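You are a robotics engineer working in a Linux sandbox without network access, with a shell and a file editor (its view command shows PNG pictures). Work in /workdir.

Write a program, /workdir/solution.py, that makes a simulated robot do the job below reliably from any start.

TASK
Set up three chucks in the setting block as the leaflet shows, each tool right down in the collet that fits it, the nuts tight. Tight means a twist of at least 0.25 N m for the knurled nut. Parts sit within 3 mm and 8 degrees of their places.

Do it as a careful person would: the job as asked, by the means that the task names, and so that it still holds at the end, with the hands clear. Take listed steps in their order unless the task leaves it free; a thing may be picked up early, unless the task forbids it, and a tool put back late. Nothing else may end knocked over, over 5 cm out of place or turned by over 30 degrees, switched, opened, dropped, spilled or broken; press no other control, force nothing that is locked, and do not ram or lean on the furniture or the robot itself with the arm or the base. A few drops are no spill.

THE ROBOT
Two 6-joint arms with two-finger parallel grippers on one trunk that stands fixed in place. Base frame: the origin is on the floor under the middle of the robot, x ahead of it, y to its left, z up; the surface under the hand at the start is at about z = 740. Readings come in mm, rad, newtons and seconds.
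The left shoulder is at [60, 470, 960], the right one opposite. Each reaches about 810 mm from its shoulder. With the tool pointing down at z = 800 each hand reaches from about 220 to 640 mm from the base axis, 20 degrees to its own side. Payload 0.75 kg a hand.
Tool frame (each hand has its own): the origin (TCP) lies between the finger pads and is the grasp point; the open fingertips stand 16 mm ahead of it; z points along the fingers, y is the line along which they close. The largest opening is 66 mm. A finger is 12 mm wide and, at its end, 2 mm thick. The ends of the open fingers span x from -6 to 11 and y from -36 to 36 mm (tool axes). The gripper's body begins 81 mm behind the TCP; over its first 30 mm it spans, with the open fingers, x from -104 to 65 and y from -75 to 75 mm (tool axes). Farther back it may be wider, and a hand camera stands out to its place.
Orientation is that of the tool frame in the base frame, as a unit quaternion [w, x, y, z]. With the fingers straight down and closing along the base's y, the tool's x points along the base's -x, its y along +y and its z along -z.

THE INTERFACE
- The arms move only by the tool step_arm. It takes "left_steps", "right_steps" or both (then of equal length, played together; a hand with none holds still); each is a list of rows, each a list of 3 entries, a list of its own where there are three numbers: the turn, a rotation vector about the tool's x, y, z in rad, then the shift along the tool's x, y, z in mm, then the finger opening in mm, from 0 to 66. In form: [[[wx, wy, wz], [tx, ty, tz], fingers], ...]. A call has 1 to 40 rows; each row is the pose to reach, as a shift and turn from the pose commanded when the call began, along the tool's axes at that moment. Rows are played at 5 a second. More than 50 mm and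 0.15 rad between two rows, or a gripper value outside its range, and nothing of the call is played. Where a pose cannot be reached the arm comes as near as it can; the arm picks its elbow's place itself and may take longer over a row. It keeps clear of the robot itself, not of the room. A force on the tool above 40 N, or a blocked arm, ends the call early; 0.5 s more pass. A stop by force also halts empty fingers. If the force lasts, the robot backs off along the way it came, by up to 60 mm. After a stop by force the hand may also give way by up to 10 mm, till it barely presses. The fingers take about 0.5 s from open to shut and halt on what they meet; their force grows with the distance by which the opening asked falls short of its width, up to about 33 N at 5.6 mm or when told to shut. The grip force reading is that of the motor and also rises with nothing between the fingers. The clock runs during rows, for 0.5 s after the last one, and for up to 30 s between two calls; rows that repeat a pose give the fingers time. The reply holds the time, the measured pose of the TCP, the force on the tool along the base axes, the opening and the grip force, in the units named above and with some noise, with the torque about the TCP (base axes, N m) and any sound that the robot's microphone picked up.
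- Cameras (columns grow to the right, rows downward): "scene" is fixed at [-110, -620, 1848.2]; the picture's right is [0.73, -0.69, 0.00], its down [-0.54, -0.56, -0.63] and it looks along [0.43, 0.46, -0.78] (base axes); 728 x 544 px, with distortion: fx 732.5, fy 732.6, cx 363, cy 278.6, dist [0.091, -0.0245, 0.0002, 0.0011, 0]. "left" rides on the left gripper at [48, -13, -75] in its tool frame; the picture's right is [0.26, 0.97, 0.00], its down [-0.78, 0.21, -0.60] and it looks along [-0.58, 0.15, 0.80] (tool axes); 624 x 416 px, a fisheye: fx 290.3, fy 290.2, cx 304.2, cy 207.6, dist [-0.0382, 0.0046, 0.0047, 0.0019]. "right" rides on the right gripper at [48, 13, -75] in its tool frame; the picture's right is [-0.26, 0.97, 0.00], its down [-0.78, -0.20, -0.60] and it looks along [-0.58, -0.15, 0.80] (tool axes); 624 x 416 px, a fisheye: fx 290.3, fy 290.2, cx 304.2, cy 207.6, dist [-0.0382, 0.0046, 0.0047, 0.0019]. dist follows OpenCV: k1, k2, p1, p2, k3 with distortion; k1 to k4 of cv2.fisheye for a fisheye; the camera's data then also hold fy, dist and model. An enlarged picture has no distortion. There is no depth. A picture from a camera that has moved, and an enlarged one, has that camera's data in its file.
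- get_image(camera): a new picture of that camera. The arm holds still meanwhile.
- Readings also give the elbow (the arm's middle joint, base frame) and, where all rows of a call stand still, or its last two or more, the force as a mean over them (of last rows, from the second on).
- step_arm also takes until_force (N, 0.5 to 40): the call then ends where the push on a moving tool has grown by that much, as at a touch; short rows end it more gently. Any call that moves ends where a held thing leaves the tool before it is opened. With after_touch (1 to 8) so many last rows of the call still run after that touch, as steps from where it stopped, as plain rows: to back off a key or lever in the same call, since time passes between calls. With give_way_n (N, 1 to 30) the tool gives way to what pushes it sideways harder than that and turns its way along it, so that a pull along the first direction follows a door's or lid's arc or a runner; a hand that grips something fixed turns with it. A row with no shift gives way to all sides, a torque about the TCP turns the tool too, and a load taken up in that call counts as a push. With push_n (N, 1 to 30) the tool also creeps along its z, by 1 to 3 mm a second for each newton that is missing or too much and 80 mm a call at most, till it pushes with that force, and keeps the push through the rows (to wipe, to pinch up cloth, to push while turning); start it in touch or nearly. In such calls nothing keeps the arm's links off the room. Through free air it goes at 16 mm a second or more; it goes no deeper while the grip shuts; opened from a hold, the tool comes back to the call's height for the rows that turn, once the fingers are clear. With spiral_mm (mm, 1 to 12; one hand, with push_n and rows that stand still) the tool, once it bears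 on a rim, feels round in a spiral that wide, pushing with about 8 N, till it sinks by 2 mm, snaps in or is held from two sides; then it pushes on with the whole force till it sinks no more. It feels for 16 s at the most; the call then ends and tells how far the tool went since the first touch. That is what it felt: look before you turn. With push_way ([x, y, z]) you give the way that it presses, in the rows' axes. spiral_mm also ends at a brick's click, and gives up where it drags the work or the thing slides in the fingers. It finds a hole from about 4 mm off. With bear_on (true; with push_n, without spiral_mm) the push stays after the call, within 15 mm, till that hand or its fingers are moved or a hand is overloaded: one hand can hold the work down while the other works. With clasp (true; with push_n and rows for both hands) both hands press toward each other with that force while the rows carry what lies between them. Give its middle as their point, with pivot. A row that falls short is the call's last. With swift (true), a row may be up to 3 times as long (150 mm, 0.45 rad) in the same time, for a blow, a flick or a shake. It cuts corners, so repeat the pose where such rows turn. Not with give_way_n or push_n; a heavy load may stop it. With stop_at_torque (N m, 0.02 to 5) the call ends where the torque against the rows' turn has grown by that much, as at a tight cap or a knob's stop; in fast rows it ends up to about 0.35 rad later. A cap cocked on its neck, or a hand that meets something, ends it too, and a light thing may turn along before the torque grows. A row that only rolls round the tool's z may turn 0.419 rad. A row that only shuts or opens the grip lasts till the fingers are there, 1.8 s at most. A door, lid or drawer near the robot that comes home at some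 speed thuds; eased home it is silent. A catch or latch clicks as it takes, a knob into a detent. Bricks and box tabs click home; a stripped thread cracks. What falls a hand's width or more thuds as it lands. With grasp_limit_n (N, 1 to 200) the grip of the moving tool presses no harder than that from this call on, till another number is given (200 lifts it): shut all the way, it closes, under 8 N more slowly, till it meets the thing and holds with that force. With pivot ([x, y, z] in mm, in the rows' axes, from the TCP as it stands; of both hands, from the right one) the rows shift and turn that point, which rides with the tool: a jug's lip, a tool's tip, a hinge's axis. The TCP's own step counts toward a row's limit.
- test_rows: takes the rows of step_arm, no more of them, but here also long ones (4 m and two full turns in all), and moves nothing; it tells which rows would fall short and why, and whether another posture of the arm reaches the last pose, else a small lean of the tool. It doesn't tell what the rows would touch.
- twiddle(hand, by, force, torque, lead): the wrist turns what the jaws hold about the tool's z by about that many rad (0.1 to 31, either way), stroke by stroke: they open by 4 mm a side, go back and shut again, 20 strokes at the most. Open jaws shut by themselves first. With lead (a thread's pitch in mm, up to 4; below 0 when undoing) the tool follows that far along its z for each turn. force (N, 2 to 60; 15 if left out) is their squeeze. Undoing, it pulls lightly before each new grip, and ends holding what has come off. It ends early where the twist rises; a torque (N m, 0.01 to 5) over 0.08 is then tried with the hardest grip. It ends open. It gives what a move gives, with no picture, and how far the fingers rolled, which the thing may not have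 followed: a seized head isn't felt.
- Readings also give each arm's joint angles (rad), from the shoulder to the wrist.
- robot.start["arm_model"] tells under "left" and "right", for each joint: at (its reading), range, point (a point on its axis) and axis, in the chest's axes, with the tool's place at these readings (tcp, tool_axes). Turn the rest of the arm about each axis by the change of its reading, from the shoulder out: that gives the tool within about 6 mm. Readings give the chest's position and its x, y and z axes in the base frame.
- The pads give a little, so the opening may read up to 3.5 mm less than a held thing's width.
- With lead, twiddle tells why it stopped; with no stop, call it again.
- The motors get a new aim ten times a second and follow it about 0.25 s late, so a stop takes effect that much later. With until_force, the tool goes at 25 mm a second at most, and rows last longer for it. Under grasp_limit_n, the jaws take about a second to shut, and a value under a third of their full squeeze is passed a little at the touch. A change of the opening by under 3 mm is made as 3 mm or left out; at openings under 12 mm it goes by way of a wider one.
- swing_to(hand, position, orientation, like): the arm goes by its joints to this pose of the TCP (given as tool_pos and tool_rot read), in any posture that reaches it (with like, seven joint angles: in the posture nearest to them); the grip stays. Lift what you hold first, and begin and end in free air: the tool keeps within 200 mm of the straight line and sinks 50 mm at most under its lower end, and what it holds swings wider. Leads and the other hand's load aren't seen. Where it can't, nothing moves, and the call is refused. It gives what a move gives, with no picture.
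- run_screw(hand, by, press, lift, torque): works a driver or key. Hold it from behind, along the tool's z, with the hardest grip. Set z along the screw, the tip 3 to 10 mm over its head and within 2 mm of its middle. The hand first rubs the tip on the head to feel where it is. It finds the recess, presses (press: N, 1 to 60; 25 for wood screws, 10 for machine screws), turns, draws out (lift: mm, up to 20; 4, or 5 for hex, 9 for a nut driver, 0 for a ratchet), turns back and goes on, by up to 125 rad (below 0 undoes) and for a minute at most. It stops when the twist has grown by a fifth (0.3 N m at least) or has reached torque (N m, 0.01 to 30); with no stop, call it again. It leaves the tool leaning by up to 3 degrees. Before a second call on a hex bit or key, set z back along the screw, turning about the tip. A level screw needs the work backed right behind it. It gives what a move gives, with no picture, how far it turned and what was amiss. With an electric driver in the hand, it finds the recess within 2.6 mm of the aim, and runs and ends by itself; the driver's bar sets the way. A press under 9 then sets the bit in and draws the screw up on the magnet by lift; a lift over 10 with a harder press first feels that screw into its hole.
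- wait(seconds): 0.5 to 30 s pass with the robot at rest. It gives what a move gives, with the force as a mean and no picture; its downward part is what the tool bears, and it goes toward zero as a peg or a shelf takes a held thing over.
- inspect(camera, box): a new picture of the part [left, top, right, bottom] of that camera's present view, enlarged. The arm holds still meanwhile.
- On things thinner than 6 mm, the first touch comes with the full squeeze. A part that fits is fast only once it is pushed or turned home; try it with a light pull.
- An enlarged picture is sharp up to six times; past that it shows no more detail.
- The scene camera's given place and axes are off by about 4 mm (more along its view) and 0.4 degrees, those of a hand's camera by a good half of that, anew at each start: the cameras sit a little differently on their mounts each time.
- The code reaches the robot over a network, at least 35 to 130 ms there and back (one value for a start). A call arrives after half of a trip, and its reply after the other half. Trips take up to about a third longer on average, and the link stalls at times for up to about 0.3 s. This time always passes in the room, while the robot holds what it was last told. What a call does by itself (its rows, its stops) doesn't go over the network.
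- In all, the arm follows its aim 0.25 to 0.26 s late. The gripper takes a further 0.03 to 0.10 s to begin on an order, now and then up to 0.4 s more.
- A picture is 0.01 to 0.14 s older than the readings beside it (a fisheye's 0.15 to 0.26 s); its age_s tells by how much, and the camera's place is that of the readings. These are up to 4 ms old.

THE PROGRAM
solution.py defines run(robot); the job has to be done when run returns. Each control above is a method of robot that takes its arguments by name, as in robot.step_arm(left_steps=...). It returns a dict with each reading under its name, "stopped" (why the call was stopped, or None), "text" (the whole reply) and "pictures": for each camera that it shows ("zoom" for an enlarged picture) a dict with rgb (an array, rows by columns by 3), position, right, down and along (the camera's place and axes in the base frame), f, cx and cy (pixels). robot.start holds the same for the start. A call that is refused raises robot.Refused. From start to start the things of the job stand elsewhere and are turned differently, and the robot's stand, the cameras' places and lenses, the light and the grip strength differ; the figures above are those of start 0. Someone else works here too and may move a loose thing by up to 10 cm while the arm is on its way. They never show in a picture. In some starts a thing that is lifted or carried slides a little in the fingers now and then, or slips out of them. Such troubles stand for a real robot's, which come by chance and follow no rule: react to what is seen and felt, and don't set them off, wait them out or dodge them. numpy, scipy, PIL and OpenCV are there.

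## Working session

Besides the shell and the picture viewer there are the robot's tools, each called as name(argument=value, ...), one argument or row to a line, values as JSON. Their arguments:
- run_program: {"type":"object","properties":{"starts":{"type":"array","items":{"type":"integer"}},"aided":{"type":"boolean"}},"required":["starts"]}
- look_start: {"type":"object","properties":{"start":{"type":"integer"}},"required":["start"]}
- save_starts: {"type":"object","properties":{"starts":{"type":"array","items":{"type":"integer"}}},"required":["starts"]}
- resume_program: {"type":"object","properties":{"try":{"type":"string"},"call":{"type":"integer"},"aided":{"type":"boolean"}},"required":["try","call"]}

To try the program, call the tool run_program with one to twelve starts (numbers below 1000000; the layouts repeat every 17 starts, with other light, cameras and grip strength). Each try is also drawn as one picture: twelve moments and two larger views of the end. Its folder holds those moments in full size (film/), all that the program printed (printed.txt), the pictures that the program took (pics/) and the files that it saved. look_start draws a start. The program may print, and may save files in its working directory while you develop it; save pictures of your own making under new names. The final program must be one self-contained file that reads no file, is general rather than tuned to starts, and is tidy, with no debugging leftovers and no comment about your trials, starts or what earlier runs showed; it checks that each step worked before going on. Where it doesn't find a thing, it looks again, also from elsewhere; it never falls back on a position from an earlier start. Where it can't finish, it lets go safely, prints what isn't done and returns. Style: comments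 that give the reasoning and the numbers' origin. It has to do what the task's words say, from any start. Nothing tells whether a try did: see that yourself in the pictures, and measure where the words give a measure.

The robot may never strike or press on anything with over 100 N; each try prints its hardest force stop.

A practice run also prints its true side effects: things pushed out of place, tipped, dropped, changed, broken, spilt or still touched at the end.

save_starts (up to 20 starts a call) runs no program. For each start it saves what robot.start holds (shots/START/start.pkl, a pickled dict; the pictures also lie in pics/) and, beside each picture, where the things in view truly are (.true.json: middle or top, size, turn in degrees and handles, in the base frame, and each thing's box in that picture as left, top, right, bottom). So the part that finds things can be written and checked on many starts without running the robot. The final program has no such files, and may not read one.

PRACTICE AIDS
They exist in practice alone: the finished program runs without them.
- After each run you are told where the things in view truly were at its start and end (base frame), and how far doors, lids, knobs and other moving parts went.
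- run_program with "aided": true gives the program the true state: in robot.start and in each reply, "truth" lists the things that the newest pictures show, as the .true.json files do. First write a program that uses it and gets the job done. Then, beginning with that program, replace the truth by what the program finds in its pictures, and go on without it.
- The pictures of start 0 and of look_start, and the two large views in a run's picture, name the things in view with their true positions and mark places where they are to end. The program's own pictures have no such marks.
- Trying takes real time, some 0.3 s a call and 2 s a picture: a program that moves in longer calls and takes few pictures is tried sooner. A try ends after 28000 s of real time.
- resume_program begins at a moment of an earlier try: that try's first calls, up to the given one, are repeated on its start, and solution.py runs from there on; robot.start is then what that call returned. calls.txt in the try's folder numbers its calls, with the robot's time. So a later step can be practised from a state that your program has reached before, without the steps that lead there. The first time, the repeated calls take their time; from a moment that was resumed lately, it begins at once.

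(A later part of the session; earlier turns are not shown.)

```bash
cd /workdir; cat src/a_base.py src/b_shapes.py
```

```text
"""Set up three collet chucks in the setting block, as the leaflet shows.

The order is the leaflet's: the bodies into the sockets T1 to T3, the collets
(small, medium, large), the tools (edge finder, reamer, test bar), then the
nuts over the tools, screwed tight.

Lengths are in mm, angles in rad, poses are 4 x 4 matrices in the base frame.
"""
from collections import namedtuple
from copy import copy
from itertools import chain, islice, permutations

import cv2
import numpy as np
from scipy.optimize import least_squares
from scipy.spatial.distance import cdist
from scipy.spatial.transform import Rotation

DEG = np.pi / 180
TABLE = 740.0
UP = np.array([0.0, 0.0, 1.0])


class Trouble(Exception):
    """A step did not work; the message says which."""


class Shortfall(Trouble):
    """The arm could not go as far as it was told to."""


class Hopeless(Exception):
    """Trying again would not help."""


# ------------------------------------------------------------------ geometry

def length(v):
    return np.linalg.norm(v, axis=-1)


def unit(v):
    return v / (length(v)[..., None] + 1e-12)


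def wrapped(angle, period=2 * np.pi):
    return (angle + period / 2) % period - period / 2


def spin(axis, angle):
    """Rotation matrices about x, y or z (axis 0, 1, 2), for any array of angles."""
    angle = np.asarray(angle, float)
    i, j = (axis + 1) % 3, (axis + 2) % 3
    R = np.zeros(angle.shape + (3, 3))
    R[..., axis, axis] = 1
    R[..., i, i] = R[..., j, j] = np.cos(angle)
    R[..., j, i] = np.sin(angle)
    R[..., i, j] = -np.sin(angle)
    return R


def turn(vector):
    return cv2.Rodrigues(np.array(vector, float))[0]


def turn_of(R):
    return Rotation.from_matrix(R).as_rotvec()


def frame(R=np.eye(3), p=(0, 0, 0)):
    R, p = np.asarray(R, float), np.asarray(p, float)
    T = np.zeros(np.broadcast_shapes(R.shape[:-2], p.shape[:-1]) + (4, 4))
    T[..., :3, :3], T[..., :3, 3], T[..., 3, 3] = R, p, 1
    return T


def inverse(T):
    back = np.swapaxes(T[..., :3, :3], -1, -2)
    return frame(back, -(back @ T[..., :3, 3:])[..., 0])


def apply(T, points):
    return np.asarray(points, float) @ T[:3, :3].T + T[:3, 3]


def shifted(T, by):
    return frame(T[..., :3, :3], T[..., :3, 3] + by)


def motion(x, about):
    """The rigid motion that turns by x[3:6] about a point and shifts by x[:3]."""
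    R = turn(x[3:6])
    return frame(R, about + x[:3] - R @ about)


def standing(x, y, z=TABLE, yaw=0.0):
    return frame(spin(2, yaw), (x, y, z))


def yaw_of(T):
    return np.arctan2(T[1, 0], T[0, 0])


def lean_of(T):
    return np.arccos(np.clip(T[2, 2], -1, 1))


def turned_like(T, other):
    """The pose T, turned about its own z to be as like another as may be."""
    return T @ frame(spin(2, yaw_of(inverse(T) @ other)))


def hand_axes(heading, tilt):
    """Fingers raised by tilt from straight down toward heading; they close level."""
    return spin(2, heading) @ spin(1, -np.asarray(tilt)) @ np.diag([-1.0, 1.0, -1.0])


# -------------------------------------------------------------------- shapes
# Sizes were read off enlarged pictures of the parts. An edge is handled as a
# short run of 5 points; shapes give the edges that an eye would see of them.

def straight_edges(a, b, step):
    a, b = np.array(a, float), np.array(b, float)
    n = max(1, int(round(length(b - a) / step)))
    return (a + (np.arange(5 * n)[:, None] + 0.5) / (5 * n) * (b - a)).reshape(n, 5, 3)


def round_edges(radius, z, n, first=0.0, last=2 * np.pi):
    a = first + (last - first) * (np.arange(5 * n) + 0.5) / (5 * n)
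    return np.stack([radius * np.cos(a), radius * np.sin(a), z + 0 * a], -1).reshape(n, 5, 3)


def flatted_edges(radius, flat, z):
    """The outline of a round shank with two flats across x."""
    a = np.arccos(flat / radius)
    half = 0.9 * radius * np.sin(a)
    side = np.concatenate([straight_edges((flat, -half, z), (flat, half, z), half / 2),
                           round_edges(radius, z, 8, a + 0.04, np.pi - a - 0.04)])
    return np.concatenate([side, side * [-1, -1, 1]])


def outermost(rim, eye):
    """The two points of a level rim that an eye sees farthest to either side."""
    sight = rim[:, :2] - eye[:2]
    across = (sight[:, 0] * eye[1] - sight[:, 1] * eye[0]) / length(sight)
    return list(rim[[across.argmin(), across.argmax()]])


def box_distance(P, low, high):
    d = np.maximum(np.array(low) - P, P - np.array(high))
    return length(np.maximum(d, 0)) + np.minimum(d.max(-1), 0)


class Shape:
    """What the shapes have in common.

    yaws: turns about its axis at which to seek it. yaw_doubt: how far a fit may turn it on.
    """

    weight, yaws, yaw_doubt = 0.0, (0.0,), 0.0
    NEAR = 600.0          # only a camera nearer than this makes out a reamer's teeth


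class Lathe(Shape):
    """A turned part: its foot is at z = 0 and its axis is z.

    profile: the closed section (radius, z). rings: (radius, z) of edges that show.
    flanks: (radius, z, radius, z) of cones whose outlines show.
    domes: (radius, z of the centre, own radius) of rounded upper shoulders; with an
    own radius below 0, of a bore's rounded mouth.
    lean: of its axis when it lies on the bench, as follows from the profile.
    """

    GRAIN = 4

    def __init__(self, name, weight, lean, profile, rings, flanks, domes=()):
        self.name, self.weight = name, weight
        self.rings, self.flanks, self.domes = rings, flanks, domes
        self.profile = np.array(profile, float)
        self.radius, self.height = self.profile.max(0)
        lowest = (self.profile @ [-np.sin(lean), np.cos(lean)]).min()
        self.lying = frame(spin(1, lean), (-self.height / 2 * np.sin(lean), 0, -lowest))
        size = (int((self.height + 8) * self.GRAIN), int((self.radius + 4) * self.GRAIN))
        solid = np.zeros(size, np.uint8)
        corners = np.round((self.profile + [0, 4]) * self.GRAIN * 16).astype(np.int32)
        cv2.fillPoly(solid, [corners], 1, shift=4)
        self.field = (cv2.distanceTransform(1 - solid, cv2.DIST_L2, 5)
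                      - cv2.distanceTransform(solid, cv2.DIST_L2, 5)) / self.GRAIN
        self.points = np.concatenate([
            round_edges(r, z, 3).reshape(-1, 3)
            for r0, z0, r1, z1 in flanks
            for r, z in np.linspace((r0, z0), (r1, z1), 2 + int(abs(z1 - z0) / 8))])

    def distance(self, P):
        row, column = (P[..., 2] + 4) * self.GRAIN, np.hypot(P[..., 0], P[..., 1]) * self.GRAIN
        i = np.clip(row, 0, self.field.shape[0] - 1)
        j = np.minimum(column, self.field.shape[1] - 1)
        beyond = np.hypot(row - i, column - j) / self.GRAIN
        return self.field[np.rint(i).astype(int), np.rint(j).astype(int)] + beyond

    def edges(self, eye):
        found = [round_edges(r, z, int(10 + r * 0.7)) for r, z in self.rings]
        away, bearing = np.hypot(eye[0], eye[1]), np.arctan2(eye[1], eye[0])
        for r0, z0, r1, z1 in self.flanks:
            cosine = (r0 + (r1 - r0) / (z1 - z0) * (eye[2] - z0)) / (away + 1e-9)
            if abs(cosine) < 0.97:
                for a in bearing + np.arccos(cosine) * np.array([-1, 1]):
                    c, s = np.cos(a), np.sin(a)
                    found.append(straight_edges((r0 * c, r0 * s, z0), (r1 * c, r1 * s, z1), 4))
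        for r, z, size in self.domes:
            core = round_edges(r, z, int(14 + r))
            outward = unit(core * [1, 1, 0]) * np.sign(size)
            slope = np.arctan(((core - eye) * outward).sum(-1) / (eye[2] - z + 1e-9))[..., None]
            # Where a mouth faces the eye, its edge is where the dark of the bore begins.
            slope = np.maximum(slope, 0) if size < 0 else slope
            found.append((core + abs(size) * (np.cos(slope) * outward + np.sin(slope) * UP))[slope[:, 2, 0] > -0.1])
        return np.concatenate(found)


class Body(Lathe):
    """The chuck body: a turned part whose shank has two flats."""

    SHANK, FLAT, SHANK_LENGTH = 12.5, 10.4, 32.0
    yaw_doubt = 0.03

    def __init__(self):
        super().__init__(
            "chuck body", 2.9, 74 * DEG,
            [(0, 0), (11.7, 0), (12.5, 0.8), (12.5, 32), (21, 32), (21, 40), (19, 42), (21, 44),
             (21, 52), (18.8, 52), (18.8, 66), (15.7, 66), (12, 38), (0, 38)],
            [(21, 32.1), (21, 40), (21, 44), (21, 51.6), (18.8, 65.4), (15.7, 65.2)],
            [(21, 33, 21, 39), (21, 45, 21, 51), (18.8, 53, 18.8, 65)])
        shank = [flatted_edges(self.SHANK, self.FLAT, z)[:, 2] for z in (0, 8, 16, 24)]
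        self.points = np.concatenate([self.points] + shank)

    def distance(self, P):
        cut = np.minimum(np.abs(P[..., 0]) - self.FLAT, self.SHANK_LENGTH - P[..., 2])
        return np.maximum(super().distance(P), cut)

    def edges(self, eye):
        foot = flatted_edges(self.SHANK, self.FLAT, 1.1)
        rim = round_edges(self.SHANK, 0, 36).reshape(-1, 3)
        rim[:, 0] = rim[:, 0].clip(-self.FLAT, self.FLAT)
        # The corners of the flats tell the yaw best.
        corners = np.array([self.FLAT, np.sqrt(self.SHANK ** 2 - self.FLAT ** 2), 0]) * [[1, 1, 1], [1, -1, 1]]
        feet = outermost(rim, eye)
        feet += [c for c in np.vstack([corners, -corners]) if min(length(c - f) for f in feet[:2]) > 1]
        outline = [straight_edges(f + 2 * UP, f + 30 * UP, 4) for f in feet]
        return np.concatenate([super().edges(eye), foot] + outline)


class Reamer(Lathe):
    """Its upper 40 mm have six teeth, which only a hand camera can make out."""

    TOOTH = [(-38.4, 4.65), (-14, 5.2), (0, 6.9), (12.5, 6.9)]       # its corners: degrees, radius
    yaws, yaw_doubt = np.arange(0, 60, 10) * DEG, 0.08

    def __init__(self):
        super().__init__(
            "reamer", 0.9, 89.5 * DEG, [(0, 0), (5.7, 0), (6.5, 0.8), (6.5, 56), (7, 57), (7, 96), (0, 96)],
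            [(6.4, 0.6), (6, 95.8)], [(6.5, 2, 6.5, 55), (6.7, 58, 6.7, 95)])
        self.star = np.array([spin(2, (a + 60 * k) * DEG) @ (r, 0, 0) for k in range(6) for a, r in self.TOOTH])

    def edges(self, eye):
        plain = super().edges(eye)
        if length(eye) > self.NEAR:
            return plain
        top = self.star + 95.8 * UP
        teeth = [straight_edges(a, b, 3) for a, b in zip(top, np.roll(top, -1, 0))]
        flanks = [straight_edges(f + 58 * UP, f + 95 * UP, 4) for f in outermost(self.star * 7 / 6.9, eye)]
        return np.concatenate([plain[plain[:, 2, 2] < 56], round_edges(6.4, 55.8, 14)] + teeth + flanks)


class Slab(Shape):
    """A block with its foot at z = 0, its long side along y and a row of round holes."""

    def __init__(self, name, width, span, height, holes=()):
        self.name, self.height, self.holes = name, height, holes
        self.half = np.array([width, span]) / 2
        self.radius = length(self.half)
        self.points = np.concatenate([self.outline(z)[:, 2] for z in (0, height)])

    def distance(self, P):
        return box_distance(P, np.r_[-self.half, 0], np.r_[self.half, self.height])

    def outline(self, z):
        corners = np.c_[self.half * [[-1, -1], [1, -1], [1, 1], [-1, 1]], [z] * 4]
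        return np.concatenate([straight_edges(a + (b - a) * 0.02, b - (b - a) * 0.02, length(b - a) ** 0.6 / 2)
                               for a, b in zip(corners, np.roll(corners, -1, 0))])

    def edges(self, eye):
        return np.concatenate([self.outline(self.height)]
                              + [round_edges(r, self.height, 14) + [0, y, 0] for y, r in self.holes])


class SettingBlock(Slab):
    """The bolted block: three flatted sockets, T1 at +y, on a flange."""

    SOCKETS = (75.0, 0.0, -75.0)
    RADIUS, FLAT, CHAMFER = 12.7, 10.6, 0.5

    def __init__(self):
        super().__init__("setting block", 56, 216, 40)

    def distance(self, P):
        y = P[..., 1] - np.clip(np.rint(P[..., 1] / 75), -1, 1) * 75
        socket = np.minimum(self.RADIUS - np.hypot(P[..., 0], y), self.FLAT - np.abs(P[..., 0]))
        # The flange is 8 thick; its bolts' heads stand 5 more above it.
        return np.minimum(np.maximum(super().distance(P), socket),
                          np.maximum(box_distance(P, (-46, -112, 0), (46, 112, 13)), socket))

    def edges(self, eye):
        found = [self.outline(self.height)]
        for y in self.SOCKETS:
            inner = flatted_edges(self.RADIUS, self.FLAT, self.height - self.CHAMFER) + [0, y, 0]
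            outer = flatted_edges(self.RADIUS + self.CHAMFER, self.FLAT + self.CHAMFER, self.height) + [0, y, 0]
            # Where the chamfer faces the eye, the dark of the hole begins at its inner edge.
            normal = np.cross(outer[:, 2] - inner[:, 2], inner[:, -1] - inner[:, 0])
            faces = (normal * (eye - inner[:, 2])).sum(1) > 0
            found.append(np.where(faces[:, None, None], inner, outer))
        return np.concatenate(found)


class Collet(Lathe):
    def __init__(self, name, bore):
        super().__init__(
            name, 1.1, 81 * DEG,
            [(bore, 0), (11.5, 0), (15.3, 26), (14, 27), (16, 29.5), (16, 34), (12.5, 34),
             (12.5, 38.5), (11, 40), (bore + 1, 40), (bore, 39)],
            [(11.5, 0.4), (15.4, 25.7), (16, 29.3), (16, 33.5)],
            [(11.7, 1, 15.2, 25), (16, 30, 16, 33)], [(10.6, 37.8, 2), (bore + 1, 39, -1)])
        self.bore = bore


BODY = Body()
COLLETS = [Collet("small collet", 5), Collet("medium collet", 6.5), Collet("large collet", 8)]
TOOLS = [
    Lathe("edge finder", 0.5, 88.5 * DEG,
          [(0, 0), (4.2, 0), (5, 0.8), (5, 57), (6.5, 58), (6.5, 78), (3, 78), (3, 88), (0, 88)],
          [(4.9, 0.6), (6.5, 62.2), (6.5, 72.2), (6.4, 77.8), (2.9, 87.8)],
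          [(5, 2, 5, 56), (6.5, 59, 6.5, 77), (3, 79, 3, 87)]),
    Reamer(),
    Lathe("test bar", 1.5, 88 * DEG,
          [(0, 0), (7.2, 0), (8, 0.8), (8, 57), (10, 58), (10, 82), (8, 84), (0, 84)],
          [(7.8, 0.6)], [(7.9, 2, 7.9, 56), (9.85, 59, 9.85, 80)], [(7.05, 81, 2.8)])]
NUT = Lathe("knurled nut", 1.4, 90 * DEG,
            [(19.3, 0), (25, 0), (25, 18), (24, 18), (23.5, 21), (21, 23.5), (14.5, 24), (14.2, 20), (19.3, 18)],
            [(24.6, 0.3), (14.4, 23.7)], [(24.8, 1, 24.8, 17)], [(19.4, 19.2, 4.6)])
BLOCK = SettingBlock()
TOOL_BLOCK = Slab("tool block", 48, 160, 34)
CHUCK_BLOCK = Slab("chuck block", 60, 200, 30, [(-66, 13.5), (0, 13.5), (66, 13.5)])


class Thing:
    """A shape at a pose. While it is held, in_hand is its pose in the tool frame and home
    where it was taken from. A lost thing may be anywhere. bore: a collet's, as measured."""

    def __init__(self, shape, pose):
        self.shape, self.pose = shape, pose
        self.in_hand = self.home = self.bore = None
        self.yaw_known = self.lost = False

    @property
    def middle(self):
        return apply(self.pose, (0, 0, self.shape.height / 2))

    @property
    def points(self):
        return apply(self.pose, self.shape.points)

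    @property
    def upright(self):
        return lean_of(self.pose) < 30 * DEG

    def distance(self, P):
        return self.shape.distance((P - self.pose[:3, 3]) @ self.pose[:3, :3])


class Gripper:
    """The hand's shape at an opening, in the tool frame (measured on pictures of it)."""

    # A finger along z: its span in x, and its thickness outward from the pad.
    FINGER_Z = [-72, -62, -47, -32, 0, 16]
    FINGER = [[-22, -25, -28, -22, -8, -3], [22, 27, 33, 23, 13, 9], [25, 25, 25, 24, 9, 2.5]]
    # Rails, motor, wrist, a second camera's case, the hand camera with its stalk.
    BOXES = [((-22, -75, -100), (22, 75, -72)), ((-25, -22, -135), (25, 22, -100)),
             ((-32, -32, -235), (32, 32, -135)), ((-110, -25, -140), (-22, 25, -95)),
             ((22, -24, -95), (67, 24, -69))]
    height, radius = 0.0, 250.0

    def __init__(self, opening):
        self.opening = opening

    def distance(self, P):
        """Roughly, and of the fingers alone: enough to tell what they hide."""
        low, high, thick = (np.interp(P[..., 2], self.FINGER_Z, v) for v in self.FINGER)
        out = np.abs(P[..., 1]) - self.opening / 2
        # Behind the tips, the inner faces draw back from each other.
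        inner = 1.5 + 0.08 * (16 - P[..., 2])
        return np.maximum.reduce([low - P[..., 0], P[..., 0] - high, inner - out, out - thick, P[..., 2] - 16]) - 1.2

    def finger_points(self):
        found = []
        for z in np.r_[16:-10:-4.0, -12:-73:-7.5]:
            low, high, thick = (np.interp(z, self.FINGER_Z, v) for v in self.FINGER)
            for x in np.linspace(low, high, 3 + int((high - low) / 12)):
                found += [(x, side * (self.opening / 2 + y), z) for y in (0, thick) for side in (-1, 1)]
        return np.array(found)

    @classmethod
    def case_points(cls):
        found = []
        for low, high in cls.BOXES:
            axes = [np.linspace(a, b, 2 + int((b - a) / 11)) for a, b in zip(low, high)]
            grid = np.stack(np.meshgrid(*axes), -1).reshape(-1, 3)
            found.append(grid[box_distance(grid, low, high) > -0.1])
        return np.concatenate(found)
```

```bash
cd /workdir; cat src/c_arm.py
```

```text
# ----------------------------------------------------------------------- arm

# Link lengths and shoulders, worked out from robot.start["arm_model"].
UPPER_ARM, FOREARM, HAND = 305.85, 300.0, 199.8
UPPER_ARM_BEND = np.arctan2(300, 59.55)
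SHOULDER = {"left": np.array([60.0, 470.0, 960.0]), "right": np.array([60.0, -470.0, 960.0])}
# The left arm counts some joints the other way round; the third reading is a dummy.
JOINT_SIGN = {"left": np.array([-1, 1, 1, -1, 1, -1]), "right": np.ones(6)}
FLANGE_TO_TOOL = np.array([[0.0, 0, 1], [0, 1, 0], [-1, 0, 0]])
# The joints' ranges, less room for offsets and sag. The elbow (straight at
# 0.2) and the wrist's pitch (straight at 0) also stay off their singular places.
JOINT_LOW = np.array([-2.9, -1.7, 0.45, -2.9, 0.25, -2.9])
JOINT_HIGH = np.array([2.9, 1.17, 2.95, 2.9, 2.08, 2.9])
WIDE_OPEN = 66.0


def forward(side, q):
    """The tool's pose for joint angles q (any array of them)."""
    q = np.asarray(q, float)
    upper, fore = UPPER_ARM_BEND - q[..., 1], np.pi / 2 - q[..., 1] - q[..., 2]
    out = UPPER_ARM * np.cos(upper) + FOREARM * np.cos(fore)
    high = UPPER_ARM * np.sin(upper) + FOREARM * np.sin(fore)
    wrist = SHOULDER[side] + np.stack([out * np.cos(q[..., 0]), out * np.sin(q[..., 0]), high], -1)
    R = (spin(2, q[..., 0]) @ spin(1, -fore) @ spin(0, q[..., 3]) @ spin(1, q[..., 4])
         @ spin(0, q[..., 5]) @ FLANGE_TO_TOOL)
    return frame(R, wrist + HAND * R[..., :, 2])


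def backward(side, T):
    """Joint angles (elbow up) for tool poses; out of reach, the elbow comes out straight."""
    R = T[..., :3, :3]
    w = T[..., :3, 3] - HAND * R[..., :, 2] - SHOULDER[side]
    d = length(w)
    waist, slope = np.arctan2(w[..., 1], w[..., 0]), np.arcsin(w[..., 2] / d)
    square = UPPER_ARM ** 2 - FOREARM ** 2
    upper = slope + np.arccos(np.clip((d * d + square) / (2 * UPPER_ARM * d), -1, 1))
    fore = slope - np.arccos(np.clip((d * d - square) / (2 * FOREARM * d), -1, 1))
    M = np.swapaxes(spin(2, waist) @ spin(1, -fore), -1, -2) @ R @ FLANGE_TO_TOOL.T
    shoulder = UPPER_ARM_BEND - upper
    return np.stack([waist, shoulder, np.pi / 2 - shoulder - fore,
                     np.arctan2(M[..., 1, 0], -M[..., 2, 0]),
                     np.arccos(np.clip(M[..., 0, 0], -1, 1)),
                     np.arctan2(M[..., 0, 1], M[..., 0, 2])], -1)


def joint_room(q):
    """How far the tightest joint is inside its working range (below 0: outside)."""
    return np.minimum(q - JOINT_LOW, JOINT_HIGH - q).min(-1)


def difference(A, B):
    """Shift and turn (base axes) that lead from pose B to pose A."""
    return np.r_[A[:3, 3] - B[:3, 3], turn_of(A[:3, :3] @ B[:3, :3].T)]


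def jacobian(side, q, point=(0, 0, 0)):
    """How a point given in the tool frame moves and turns with each joint."""
    T = forward(side, q + np.vstack([np.zeros(6), 1e-5 * np.eye(6)])) @ frame(p=point)
    D = T[1:, :3, :3] @ T[0, :3, :3].T
    return np.vstack([(T[1:, :3, 3] - T[0, :3, 3]).T, D[:, 2, 1], D[:, 0, 2], D[:, 1, 0]]) / 1e-5


def limbs(side, q):
    """Balls (x, y, z, radius) that cover an arm from its foot to its fingertips."""
    upper = UPPER_ARM_BEND - q[1]
    elbow = SHOULDER[side] + UPPER_ARM * spin(2, q[0]) @ (np.cos(upper), 0, np.sin(upper))
    hand = apply(forward(side, q), [(0, 0, -HAND), (0, 0, -100), (0, 0, 16)])
    balls = np.c_[np.vstack([SHOULDER[side] - 130 * UP, SHOULDER[side], elbow, hand]), [100, 65, 65, 65, 120, 60]]
    return np.concatenate([np.linspace(a, b, 8) for a, b in zip(balls, balls[1:])])


def stated_camera(data):
    u, _, v = np.linalg.svd(np.array([data["right"], data["down"], data["along"]], float).T)
    return frame(u @ v, data["position"])


class Arm:
    """One arm, steered by its joints.

    The readings differ from the truth by a fixed offset in each joint and by the
    camera's seat (self.error, found by calibrate). The joints also come to rest
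    off their aim, by sag and by friction that trails the last movement. That lag
    is learned from every free move and added to the aim beforehand.
    """

    # Lag of each joint in mrad, per unit of: constant, own weight's lever (m), load's
    # moment (N m), direction, direction times moment. From the readings at rest.
    LAG = np.array([[0, 0, 25, -5, 0], [-3, 48, 7, -11, -2], [0, 32, 6, -6, -1],
                    [0, 9, 40, -4, 0], [0, 10, 22, -3, 0], [0, 0, 40, -5, 0]]) * 1e-3
    LAG_DOUBT = np.array([[1, 0, 0, 1, 0], [4, 8, 2, 3, 1], [4, 10, 2, 3, 1],
                          [2, 5, 10, 2, 0], [2, 5, 5, 2, 0], [2, 0, 0, 2, 0]]) * 1e-3
    LAG_SCATTER = np.array([1.2, 3, 5, 3, 4.5, 3]) * 1e-3

    def __init__(self, robot, side):
        self.robot, self.side = robot, side
        self.error = np.zeros(12)
        self.lag = self.LAG.copy()
        self.lag_doubt = np.array([np.diag(d ** 2) for d in self.LAG_DOUBT])
        self.direction, self.moved = np.zeros(6), np.zeros(6, bool)
        self.opening = WIDE_OPEN
        self.held = None
        self.aim_known = True
        self.take(robot.start)
        self.aim = self.read - self.expected_lag(self.read, self.direction)
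        self.seat = inverse(forward(side, self.read)) @ stated_camera(robot.start["pictures"][side])
        self.eye = Camera(robot, self)
        self.parking = parking_joints(side, np.array(robot.start["pictures"]["scene"]["position"]))

    def take(self, reply):
        """Keep a reply's readings. Pose and joints are each rounded; together they are finer."""
        side = self.side
        w, x, y, z = reply[side + "_tool_rot"]
        pose = frame(Rotation.from_quat([x, y, z, w]).as_matrix(), reply[side + "_tool_pos"])
        joints = np.array(reply[side + "_joint angles"])[[0, 1, 3, 4, 5, 6]] * JOINT_SIGN[side]
        self.read = self.joints_at(pose, joints, turn_doubt=6e-4, joint_doubt=6e-4)
        self.gap = reply[side + "_finger_gap"]
        self.squeeze = reply[side + "_finger_force"]
        self.reply = reply

    def order(self, control, **arguments):
        try:
            self.take(control(**arguments))
        except self.robot.Refused as refusal:
            raise Trouble("the %s arm refused: %s" % (self.side, refusal)) from None

    def joints_at(self, pose, guess, turn_doubt, joint_doubt):
        weight = 1 / np.repeat([0.06, turn_doubt], 3)
        J = jacobian(self.side, guess) * weight[:, None]
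        miss = difference(pose, forward(self.side, guess)) * weight
        return guess + np.linalg.solve(J.T @ J + np.eye(6) / joint_doubt ** 2, J.T @ miss)

    @property
    def joints(self):
        return self.read + self.error[:6]

    @property
    def pose(self):
        return forward(self.side, self.joints)

    def camera(self, read, error=None):
        error = self.error if error is None else error
        return forward(self.side, read + error[:6]) @ self.seat @ motion(error[6:], np.zeros(3))

    def lag_terms(self, q, direction, push=0.0):
        """Pushing down on something acts on the joints like a load that pulls up."""
        at = self.held.in_hand[:3, 3] if self.held else np.zeros(3)
        weight = self.held.shape.weight if self.held else 0.0
        lever = -jacobian(self.side, q, (0, 0, -HAND))[2] / 1000
        load = -jacobian(self.side, q, at)[2] / 1000
        lever[3:] = load[3:]
        return np.stack([np.ones(6), lever, (weight - push) * load, direction, direction * weight * np.abs(load)], 1)

    def expected_lag(self, q, direction, push=0.0):
        return (self.lag * self.lag_terms(q, direction, push)).sum(1)

    def learn_lag(self):
        """To be called after a move that nothing has hindered."""
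        terms = self.lag_terms(self.read, self.direction)
        for j in np.flatnonzero(self.moved & self.aim_known):
            P, h = self.lag_doubt[j], terms[j]
            spread = h @ P @ h + self.LAG_SCATTER[j] ** 2
            surprise = self.read[j] - self.aim[j] - self.lag[j] @ h
            if surprise ** 2 < 16 * spread:
                self.lag[j] += P @ h / spread * surprise
                P -= np.outer(P @ h, P @ h) / spread
                P[[0, 3], [0, 3]] += (self.LAG_SCATTER[j] * np.array([0.15, 0.07])) ** 2

    def play(self, aims, opening=None, **options):
        """Send joint aims as rows. Tells whether they ended at a torque stop; other stops are trouble."""
        if opening is not None:
            self.opening = float(np.clip(opening, 0, WIDE_OPEN))
        aims = self.within_row_limits(aims)
        for first in range(0, len(aims), 40):
            part = aims[first:first + 40]
            steps = inverse(forward(self.side, self.aim)) @ forward(self.side, part)
            rows = [[turn_of(T[:3, :3]).tolist(), T[:3, 3].tolist(), self.opening] for T in steps]
            self.order(self.robot.step_arm, **{self.side + "_steps": rows}, **options)
            self.aim = part[-1]
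            if self.check_reply():
                return True
        return False

    def check_reply(self):
        stopped, part = self.reply["stopped"], self.held
        # The thinnest place of any part is 6 mm, and the pads give by up to 3.5. A part that
        # slides is at most 10 mm thinner; a nut that slips leaves the fingers on its tool.
        slipped = part is not None and self.gap < max(2.5, HOLDS[part.shape].width - 14)
        if slipped:
            part.pose, part.in_hand, part.lost, self.held = self.held_pose, None, True, None
        # Rows that fall short are not called a stop, but they too leave the aim unknown.
        short = "out of reach" in self.reply["text"]
        if stopped or short:
            self.direction, self.aim_known = np.zeros(6), False
            self.aim = self.read - self.expected_lag(self.read, self.direction)
        if slipped:
            raise Trouble("the %s slipped out of the fingers" % part.shape.name)
        if stopped and "torque" not in stopped:
            raise Trouble("the %s arm %s" % (self.side, stopped))
        if short:
            raise Shortfall("the %s arm can go no farther" % self.side)
        return bool(stopped)

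    def within_row_limits(self, aims):
        rows, last = [], self.aim
        for aim in aims:
            step = difference(forward(self.side, aim), forward(self.side, last))
            n = 1 + int(max(length(step[:3]) / 45, length(step[3:]) / 0.135))
            rows += [last + (aim - last) * (k + 1) / n for k in range(n)]
            last = aim
        return np.array(rows)

    def follow(self, path, opening=None, free=True, rest=1, push=0.0, **options):
        """Go through true joint angles, one a row, and rest for some rows at the last."""
        aims, last, travel = [], self.joints, np.zeros(6)
        for q in path:
            # A joint counts as reversed once it has to go back by 1.5 mrad.
            moves = np.abs(q - last) > 1.5e-3
            way = np.where(moves, np.sign(q - last), self.direction)
            travel = np.where(way == self.direction, travel, 0) + np.where(moves, np.abs(q - last), 0)
            self.direction, last = way, np.where(moves, q, last)
            aims.append(q - self.error[:6] - self.expected_lag(q, way, push))
        stopped = self.play(aims + aims[-1:] * rest, opening, **options)
        self.moved = travel > 3e-3
        if free:
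            self.learn_lag()
        return stopped

    def swing(self, q):
        """Go to true joint angles by swing_to, which also makes the aim known again."""
        self.direction = np.sign(q - self.joints)
        aim = q - self.error[:6] - self.expected_lag(q, self.direction)
        T = forward(self.side, aim)
        x, y, z, w = Rotation.from_matrix(T[:3, :3]).as_quat()
        like = np.insert(aim * JOINT_SIGN[self.side], 2, 0.0)
        self.order(self.robot.swing_to, hand=self.side, position=T[:3, 3].tolist(),
                   orientation=[w, x, y, z], like=like.tolist())
        self.aim, self.aim_known = aim, True
        self.check_reply()

    def grip(self, opening, rows=2, **options):
        return self.play([self.aim] * rows, opening, **options)

    def relax(self):
        """Aim at where the arm is, so that it leans on nothing."""
        self.direction = np.zeros(6)
        self.follow([self.joints], free=False)

    @property
    def held_pose(self):
        return self.pose @ self.held.in_hand

    def holding_at(self, pose):
        """The tool pose that puts the held part at a pose."""
        return pose @ inverse(self.held.in_hand)

    def line(self, goal, start=None, step=4.0):
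        """Joint angles along a straight line of the tool."""
        start = self.pose if start is None else start
        way = difference(goal, start)
        n = 1 + int(max(length(way[:3]) / step, length(way[3:]) / (step / 250)))
        poses = [motion(way * (k + 1) / n, start[:3, 3]) @ start for k in range(n)]
        return backward(self.side, np.array(poses))

    def glide(self, path, speed=150.0, **options):
        """Follow a path of joint angles at a speed (mm/s), easing in and out."""
        path = np.vstack([self.joints, path])
        T = forward(self.side, path)
        # A joint's turn counts like a shift at the hand's length.
        steps = np.maximum(length(np.diff(T[:, :3, 3], axis=0)),
                           np.abs(np.diff(path, axis=0)).max(1) * HAND) + 1e-9
        along = np.r_[0, np.cumsum(steps)]
        n = 2 + int(along[-1] / (speed / 5))
        rates = np.minimum(np.minimum(np.arange(n) + 1, np.arange(n)[::-1] + 0.4), 2.5)
        marks = np.cumsum(rates) / rates.sum() * along[-1]
        return self.follow(np.stack([np.interp(marks, along, q) for q in path.T], 1), **options)

    def reach(self, goal, within):
        """Glide to a pose in a straight line. One miss may be chance; one that recurs is aimed off."""
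        off = np.zeros(3)
        for attempt in range(6):
            self.glide(self.line(shifted(goal, off)), speed=60)
            miss = goal[:3, 3] - self.pose[:3, 3]
            say("  reach", miss)
            if length(miss) < within * (1 + attempt / 6):
                return
            if length(miss) > 14:
                break
            off += 0.6 * miss * (attempt > 0)
        raise Trouble("the %s hand is held up %.0f mm short" % (self.side, length(miss)))

    def rise(self, height, speed=80.0):
        """Straight up, as far as the joints allow; they have some room beyond their working range."""
        path = self.line(shifted(self.pose, height * UP))
        path = path[np.minimum.accumulate(joint_room(path)) > -0.15]
        try:
            if len(path):
                self.glide(path, speed)
        except Shortfall:
            pass

    def leave(self):
        """Up to a height of 920, where the hand and what it holds are clear of the tallest chuck."""
        if self.pose[2, 3] < 900:
            self.rise(920 - self.pose[2, 3])
```

```bash
cd /workdir; cat src/d_sight.py
```

```text
# --------------------------------------------------------------------- sight

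class Picture:
    """A picture with its lens and the best estimate of where it was taken from.

    mask: 1 where things are to be sought in it, else 0. covered: 1 where an arm is in the way.
    """

    mask, covered = 1, None

    def __init__(self, data, pose, hidden_by=(), blur=0.7):
        self.rgb, self.pose, self.hidden_by, self.blur = data["rgb"], pose, list(hidden_by), blur
        self.focal = np.array([data["f"], data.get("fy", data["f"])])
        self.centre = np.array([data["cx"], data["cy"]])
        self.fisheye, self.dist = data.get("model") == "fisheye", data.get("dist")
        self.size = np.array(self.rgb.shape[1::-1])
        # The root evens out the contrast between the black and the bright parts.
        self.soft = cv2.GaussianBlur(np.sqrt(self.rgb.astype(np.float32) / 255 + 0.02), (0, 0), blur)

    @property
    def eye(self):
        return self.pose[:3, 3]

    def project(self, P):
        q = (np.asarray(P, float) - self.eye) @ self.pose[:3, :3]
        if self.fisheye:
            r = length(q[..., :2]) + 1e-12
            a = np.arctan2(r, q[..., 2])
            xy = q[..., :2] * (a * np.polyval(np.r_[self.dist[::-1], 1], a * a) / r)[..., None]
        else:
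            xy = q[..., :2] / np.maximum(q[..., 2:], 1e-3)
            if self.dist is not None:
                k1, k2, p1, p2, k3 = self.dist
                xy = xy.clip(-1.5, 1.5)
                x, y = xy[..., 0], xy[..., 1]
                r2 = x * x + y * y
                xy = xy * (1 + r2 * (k1 + r2 * (k2 + r2 * k3)))[..., None] + np.stack(
                    [2 * p1 * x * y + p2 * (r2 + 2 * x * x), p1 * (r2 + 2 * y * y) + 2 * p2 * x * y], -1)
        return xy * self.focal + self.centre

    def slopes(self, P):
        """Pixels per mm of a point's shift along x, y and z: (..., 3, 2)."""
        return (self.project(P[..., None, :] + 0.01 * np.eye(3)) - self.project(P)[..., None, :]) / 0.01

    def scale(self, P):
        return float(np.linalg.svd(self.slopes(np.asarray(P, float)))[1].mean())

    def shows(self, pixels, margin=4):
        inside = ((pixels > margin) & (pixels < self.size - 1 - margin)).all(-1)
        if self.covered is not None:
            inside &= self.sample(self.covered, pixels) == 0
        # A fisheye's picture is black beyond its circle.
        return inside & (length(pixels - self.centre) < 1.03 * self.focal[0]) if self.fisheye else inside

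    def past(self, arms):
        """The picture, with what the arms cover left out."""
        self.covered = np.zeros(self.rgb.shape[:2], np.uint8)
        for *centre, radius in np.vstack([limbs(arm.side, arm.joints) for arm in arms]):
            rim = centre + round_edges(radius, 0, 4)[..., :2].reshape(-1, 2) @ across(centre - self.eye)
            cv2.fillConvexPoly(self.covered, np.int32(self.project(rim).clip(-9999, 9999)), 1)
        return self

    def sample(self, image, pixels):
        flat = np.asarray(pixels, np.float32).reshape(-1, 2)
        padded = np.resize(flat, (-(-len(flat) // 512) * 512, 2)).reshape(-1, 512, 2)
        values = cv2.remap(image, padded, None, cv2.INTER_LINEAR, borderMode=cv2.BORDER_REPLICATE)
        return values.reshape(-1, *image.shape[2:])[:len(flat)].reshape(pixels.shape[:-1] + image.shape[2:])

    def unhidden(self, P, things):
        """Which points have a free line of sight past the things."""
        sight = unit(self.eye - P)
        free = np.ones(len(P), bool)
        for thing in list(things) + self.hidden_by:
            reach = np.hypot(thing.shape.radius, thing.shape.height / 2) + 1
            nearest = ((thing.middle - P) * sight).sum(1)
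            near = free & (nearest > -reach) & (length(P + nearest[:, None] * sight - thing.middle) < reach)
            if near.any():
                first = np.maximum(nearest[near] - reach, 1.0)
                last = np.minimum(nearest[near] + reach, length(self.eye - P[near]))
                t = first[:, None] + (last - first)[:, None] * np.linspace(0, 1, 40) ** 1.3
                free[near] = thing.distance(P[near, None] + t[..., None] * sight[near, None]).min(1) > -0.45
        return free

    def edges_of(self, things, others=()):
        """The things' edges that this picture should show, in the base frame."""
        E = np.concatenate([apply(t.pose, t.shape.edges(apply(inverse(t.pose), self.eye))) for t in things])
        E = E[self.shows(self.project(E[:, 2]))]
        return E[self.unhidden(E[:, 2], list(things) + list(others))]

    def match(self, E, reach):
        """Seek each edge across its run, up to reach pixels: its normal, offset and strength."""
        pixels = self.project(E)
        along = unit(pixels[:, -1] - pixels[:, 0])
        normal = np.stack([-along[:, 1], along[:, 0]], 1)
        step = max(0.5, reach / 16)
        k = max(1, int(round(1.4 * self.blur / step)))
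        offsets = step * np.arange(-int(reach / step) - k - 1, int(reach / step) + k + 2)
        profile = self.sample(self.soft, pixels[:, :, None] + offsets[:, None] * normal[:, None, None]).mean(1)
        rise, offsets = length(profile[:, 2 * k:] - profile[:, :-2 * k]), offsets[k:-k]
        peaks = np.zeros_like(rise)
        peaks[:, 1:-1] = rise[:, 1:-1] * ((rise[:, 1:-1] >= rise[:, 2:]) & (rise[:, 1:-1] > rise[:, :-2]))
        # The root keeps a glint from outbidding the edge that lies where it should.
        best = np.argmax(np.sqrt(peaks) * np.exp(-(offsets / reach) ** 2), 1).clip(1, len(offsets) - 2)
        before, top, after = (rise[np.arange(len(E)), best + i] for i in (-1, 0, 1))
        offset = offsets[best] + step * np.clip((after - before) / (2 * (2 * top - before - after) + 1e-9), -0.5, 0.5)
        return normal, offset, peaks[np.arange(len(E)), best]


class Fit:
    """The rigid motion that lays the edges of some things onto pictures.

    doubt: a 6 x n matrix whose columns are the shifts and turns (about the point
    pivot) that are thought possible, one standard deviation each.
    reaches: how far edges are sought in each round, in mm.
    """

    EDGE = 0.025      # the least rise over two pixels that counts as an edge; grain stays below it

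    def __init__(self, pictures, things, doubt, reaches, others=(), pivot=None, start=None):
        self.things, self.doubt, first = things, doubt, things[0]
        self.pivot = first.middle if pivot is None else pivot
        if first.shape.yaw_doubt:
            axis = first.pose[:3, 2] * first.shape.yaw_doubt
            self.doubt = np.c_[doubt, np.r_[np.cross(axis, self.pivot - first.middle), axis]]
        self.u = np.zeros(self.doubt.shape[1]) if start is None else np.array(start, float)
        self.seen = self.good = 0
        self.edges, self.information = [], np.zeros((6, 6))
        for reach in reaches:
            if not self.improve(pictures, others, reach):
                break

    @property
    def move(self):
        return motion(self.doubt @ self.u, self.pivot)

    @property
    def share(self):
        """The share of the edges in view that were found where they belong."""
        return self.good / max(self.seen, 12)

    @property
    def merit(self):
        return self.good * self.share

    @property
    def poses(self):
        return [self.move @ thing.pose for thing in self.things]

    @property
    def thing(self):
        return Thing(self.things[0].shape, self.poses[0])

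    def improve(self, pictures, others, reach):
        moved = [Thing(thing.shape, pose) for thing, pose in zip(self.things, self.poses)]
        pivot = apply(self.move, self.pivot)
        rows, self.edges = [], []
        for picture in pictures:
            E = picture.edges_of(moved, others)
            self.edges.append(E)
            if len(E):
                scale = picture.scale(E[:, 2].mean(0))
                pixels = max(reach * scale, 2.0)
                normal, offset, rise = picture.match(E, pixels)
                per_mm = (picture.slopes(E[:, 2]) * normal[:, None]).sum(-1)
                # An edge is good to about half a pixel, or to the 0.15 mm of the shapes.
                rows.append(np.c_[per_mm, np.cross(E[:, 2] - pivot, per_mm), offset, rise,
                                  np.tile([pixels, np.hypot(0.5, 0.15 * scale)], (len(E), 1))])
        if not rows:
            self.seen = self.good = 0
            return False
        rows = np.concatenate(rows)
        J, (offset, rise, pixels, noise) = rows[:, :6], rows[:, 6:].T
        A, change = J @ self.doubt, np.zeros(len(self.u))
        for share in (0.5, 0.35, 0.25, 0.2):
            width = np.maximum(share * pixels, noise)
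            weight = np.minimum(rise / (2 * self.EDGE), 1) ** 2 / (1 + ((offset - A @ change) / width) ** 2) ** 2
            weight /= 4 * width ** 2
            self.covariance = np.linalg.inv((A.T * weight) @ A + np.eye(len(self.u)))
            change = self.covariance @ ((A.T * weight) @ offset - self.u)
        self.u = self.u + change
        self.information = (J.T * weight) @ J
        self.found = (np.abs(offset - A @ change) < 2 * noise) & (rise > self.EDGE)
        self.seen, self.good = len(rows), int(self.found.sum())
        return True


def doubts(x=0, y=0, z=0, roll=0, pitch=0, yaw=0, axes=np.eye(3)):
    """Standard deviations along and about some axes, as a Fit takes them."""
    sizes = np.array([x, y, z, roll, pitch, yaw], float)
    return (np.kron(np.eye(2), axes) * sizes)[:, sizes > 0]


class Grain:
    """The lie of a picture's edges, blurred, to score a shape at many places at once."""

    def __init__(self, picture, blur):
        self.picture, self.blur = picture, float(np.clip(blur, 0.5, 20))
        dx, dy = (cv2.Sobel(picture.soft, cv2.CV_32F, *d, scale=1 / 8) for d in ((1, 0), (0, 1)))
        xx, yy, xy = (dx * dx).sum(2), (dy * dy).sum(2), (dx * dy).sum(2)
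        # Doubled angles, so that clutter scores zero; every clear edge counts alike.
        lie = np.stack([xx - yy, 2 * xy], -1) * (picture.mask / (xx + yy + Fit.EDGE ** 2))[..., None]
        self.lie = cv2.GaussianBlur(lie, (0, 0), self.blur)

    def score(self, E, shifts, weights=1.0):
        """The mean agreement of the edges E with the picture, for each shift (mm)."""
        picture = self.picture
        pixels = picture.project(E)
        along = unit(pixels[:, -1] - pixels[:, 0])
        wanted = -(np.stack([along[:, 0] ** 2 - along[:, 1] ** 2, 2 * along[:, 0] * along[:, 1]]) * weights).T
        at = pixels[:, 2, None].astype(np.float32) + shifts.astype(np.float32) @ picture.slopes(E[:, 2]).astype(np.float32)
        return np.einsum("gsi,gi->s", picture.sample(self.lie, at), wanted.astype(np.float32)) / len(E)

    def evidence(self, thing, shifts, others=()):
        """A score for each shift of a thing that can be compared between its poses."""
        E, width = self.picture.edges_of([thing], others), 4 * self.blur + 2
        if not len(E):
            return np.zeros(len(shifts))
        # Edges count by their length, and once where they fall together, lest a shape seen end on win.
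        pixels = self.picture.project(E)
        spans, nodes = length(pixels[:, -1] - pixels[:, 0]), pixels[:, ::2].reshape(-1, 2)
        near = np.exp(-cdist(pixels[:, 2], nodes, "sqeuclidean") / width ** 2)
        weights = spans / np.maximum(near @ np.repeat(spans / 3, 3) / (1.8 * width), 1)
        return self.score(E, shifts, weights) * len(E) / np.sqrt(weights.sum() + 1e-9)


def across(sight):
    """Two axes at right angles to a line of sight."""
    return np.linalg.svd(sight[None])[2][1:]


def grid(half, step, axes=np.eye(3)[:2]):
    """Shifts that fill a square, or a cube if three axes are given."""
    marks = np.arange(-half + step / 2, half, step)
    return np.stack(np.meshgrid(*[marks] * len(axes)), -1).reshape(-1, len(axes)) @ np.array(axes)


def seek(picture, shape, poses, shifts, blur, others=()):
    """Each of the poses after the shift that lays the shape best onto the picture; the best first."""
    grain, found = Grain(picture, blur * picture.scale(Thing(shape, poses[0]).middle)), []
    yaws = shape.yaws if length(picture.eye - poses[0][:3, 3]) < shape.NEAR else [0.0]
    for pose in (np.array(poses)[:, None] @ frame(spin(2, yaws))).reshape(-1, 4, 4):
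        scores = grain.evidence(Thing(shape, pose), shifts, others)
        found.append((scores.max(), shifted(pose, shifts[scores.argmax()])))
    return [pose for _, pose in sorted(found, key=lambda f: -f[0])]


def best_fit(picture, shape, poses, doubt, reaches, others=(), pivot=None):
    """Fit from each of several first guesses and keep the one that the picture bears out best."""
    return max((Fit([picture], [Thing(shape, pose)], doubt, reaches, others, pivot) for pose in poses),
               key=lambda fit: fit.merit)


class Camera:
    """Takes pictures, whole or enlarged round given points. arm is None for the scene camera."""

    def __init__(self, robot, arm=None):
        self.robot, self.arm = robot, arm
        self.name = arm.side if arm else "scene"
        data = robot.start["pictures"][self.name]
        self.view = Picture(data, stated_camera(data))

    def aimed(self):
        """The camera's present view, for projecting into."""
        if self.arm:
            self.view.pose = self.arm.camera(self.arm.read)
        return self.view

    def take(self, around=None, margin=0.0):
        if around is None:
            return self.develop(self.robot.get_image(camera=self.name)["pictures"][self.name])
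        view = self.aimed()
        pixels = view.project(around)
        margin *= view.scale(np.mean(around, 0))
        low, high = pixels.min(0) - margin, pixels.max(0) + margin
        # Past six times an enlargement shows no more.
        half = np.minimum(max((high - low).max(), view.size[0] / 6), view.size - 2) / 2
        middle = np.clip((low + high) / 2, half, view.size - 1 - half)
        return self.enlarge(np.r_[middle - half, middle + half])

    def enlarge(self, box):
        reply = self.robot.inspect(camera=self.name, box=[int(round(v)) for v in box])
        return self.develop(reply["pictures"]["zoom"])

    def develop(self, data):
        arm = self.arm
        if not arm:
            return Picture(data, self.view.pose)
        # The camera's stated place tells where the joints have crept to meanwhile.
        tool = stated_camera(data) @ inverse(arm.seat)
        arm.read = arm.joints_at(tool, arm.read, turn_doubt=1e-4, joint_doubt=3e-3)
        # A hand camera's enlargements are soft and grainy; more blur costs them no detail.
        picture = Picture(data, arm.camera(arm.read), [Thing(Gripper(arm.gap), arm.pose)],
                          0.7 if data.get("model") == "fisheye" else 1.1)
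        picture.read = arm.read
        return picture

    def mosaic(self, corners, per_mm):
        """One fine picture of a region, pieced together from enlargements."""
        view = self.aimed()
        zoom = np.clip(per_mm / view.scale(corners.mean(0)), 1.5, 6)
        outline = cv2.convexHull(view.project(corners).astype(np.float32))
        low = np.maximum(outline.min((0, 1)), 0)
        high = np.minimum(outline.max((0, 1)), view.size - 1)
        tile = view.size / zoom
        counts = np.ceil((high - low) / (tile - 3)).astype(int)
        tiles = []
        for x in np.linspace(low[0], max(high[0] - tile[0], low[0]), counts[0]):
            for y in np.linspace(low[1], max(high[1] - tile[1], low[1]), counts[1]):
                box = np.minimum([x, y] + tile * [[0, 0], [1, 0], [1, 1], [0, 1]], view.size - 1)
                if cv2.intersectConvexConvex(outline, box.astype(np.float32))[0] > 0.02 * tile.prod():
                    tiles.append(self.enlarge(np.r_[box[0], box[2]]))
        return stitched(tiles, view)


def stitched(tiles, whole):
    """Paste enlargements together, each brought to the whole picture's exposure."""
    focal = np.mean([t.focal[0] for t in tiles])
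    low = np.min([-t.centre / t.focal for t in tiles], 0) * focal
    high = np.max([(t.size - t.centre) / t.focal for t in tiles], 0) * focal
    size = tuple(int(v) for v in high - low)
    canvas = np.zeros(size[::-1] + (3,), np.uint8)
    for t in tiles:
        pixels = (grid(0.5, 0.02, np.eye(2)) + 0.5) * t.size
        sights = apply(t.pose, np.c_[(pixels - t.centre) / t.focal, np.ones(len(pixels))])
        gain = np.median(whole.sample(whole.soft, whole.project(sights)) / t.sample(t.soft, pixels), 0) ** 2
        warp = np.c_[np.diag(focal / t.focal), -t.centre * focal / t.focal - low]
        evened = np.clip(t.rgb[1:-1, 1:-1] * gain, 0, 255).astype(np.uint8)
        warp[:, 2] += warp[:, :2].sum(1)
        cv2.warpAffine(evened, warp, size, canvas, borderMode=cv2.BORDER_TRANSPARENT)
    return Picture({"rgb": canvas, "f": focal, "cx": -low[0], "cy": -low[1]}, whole.pose)
```

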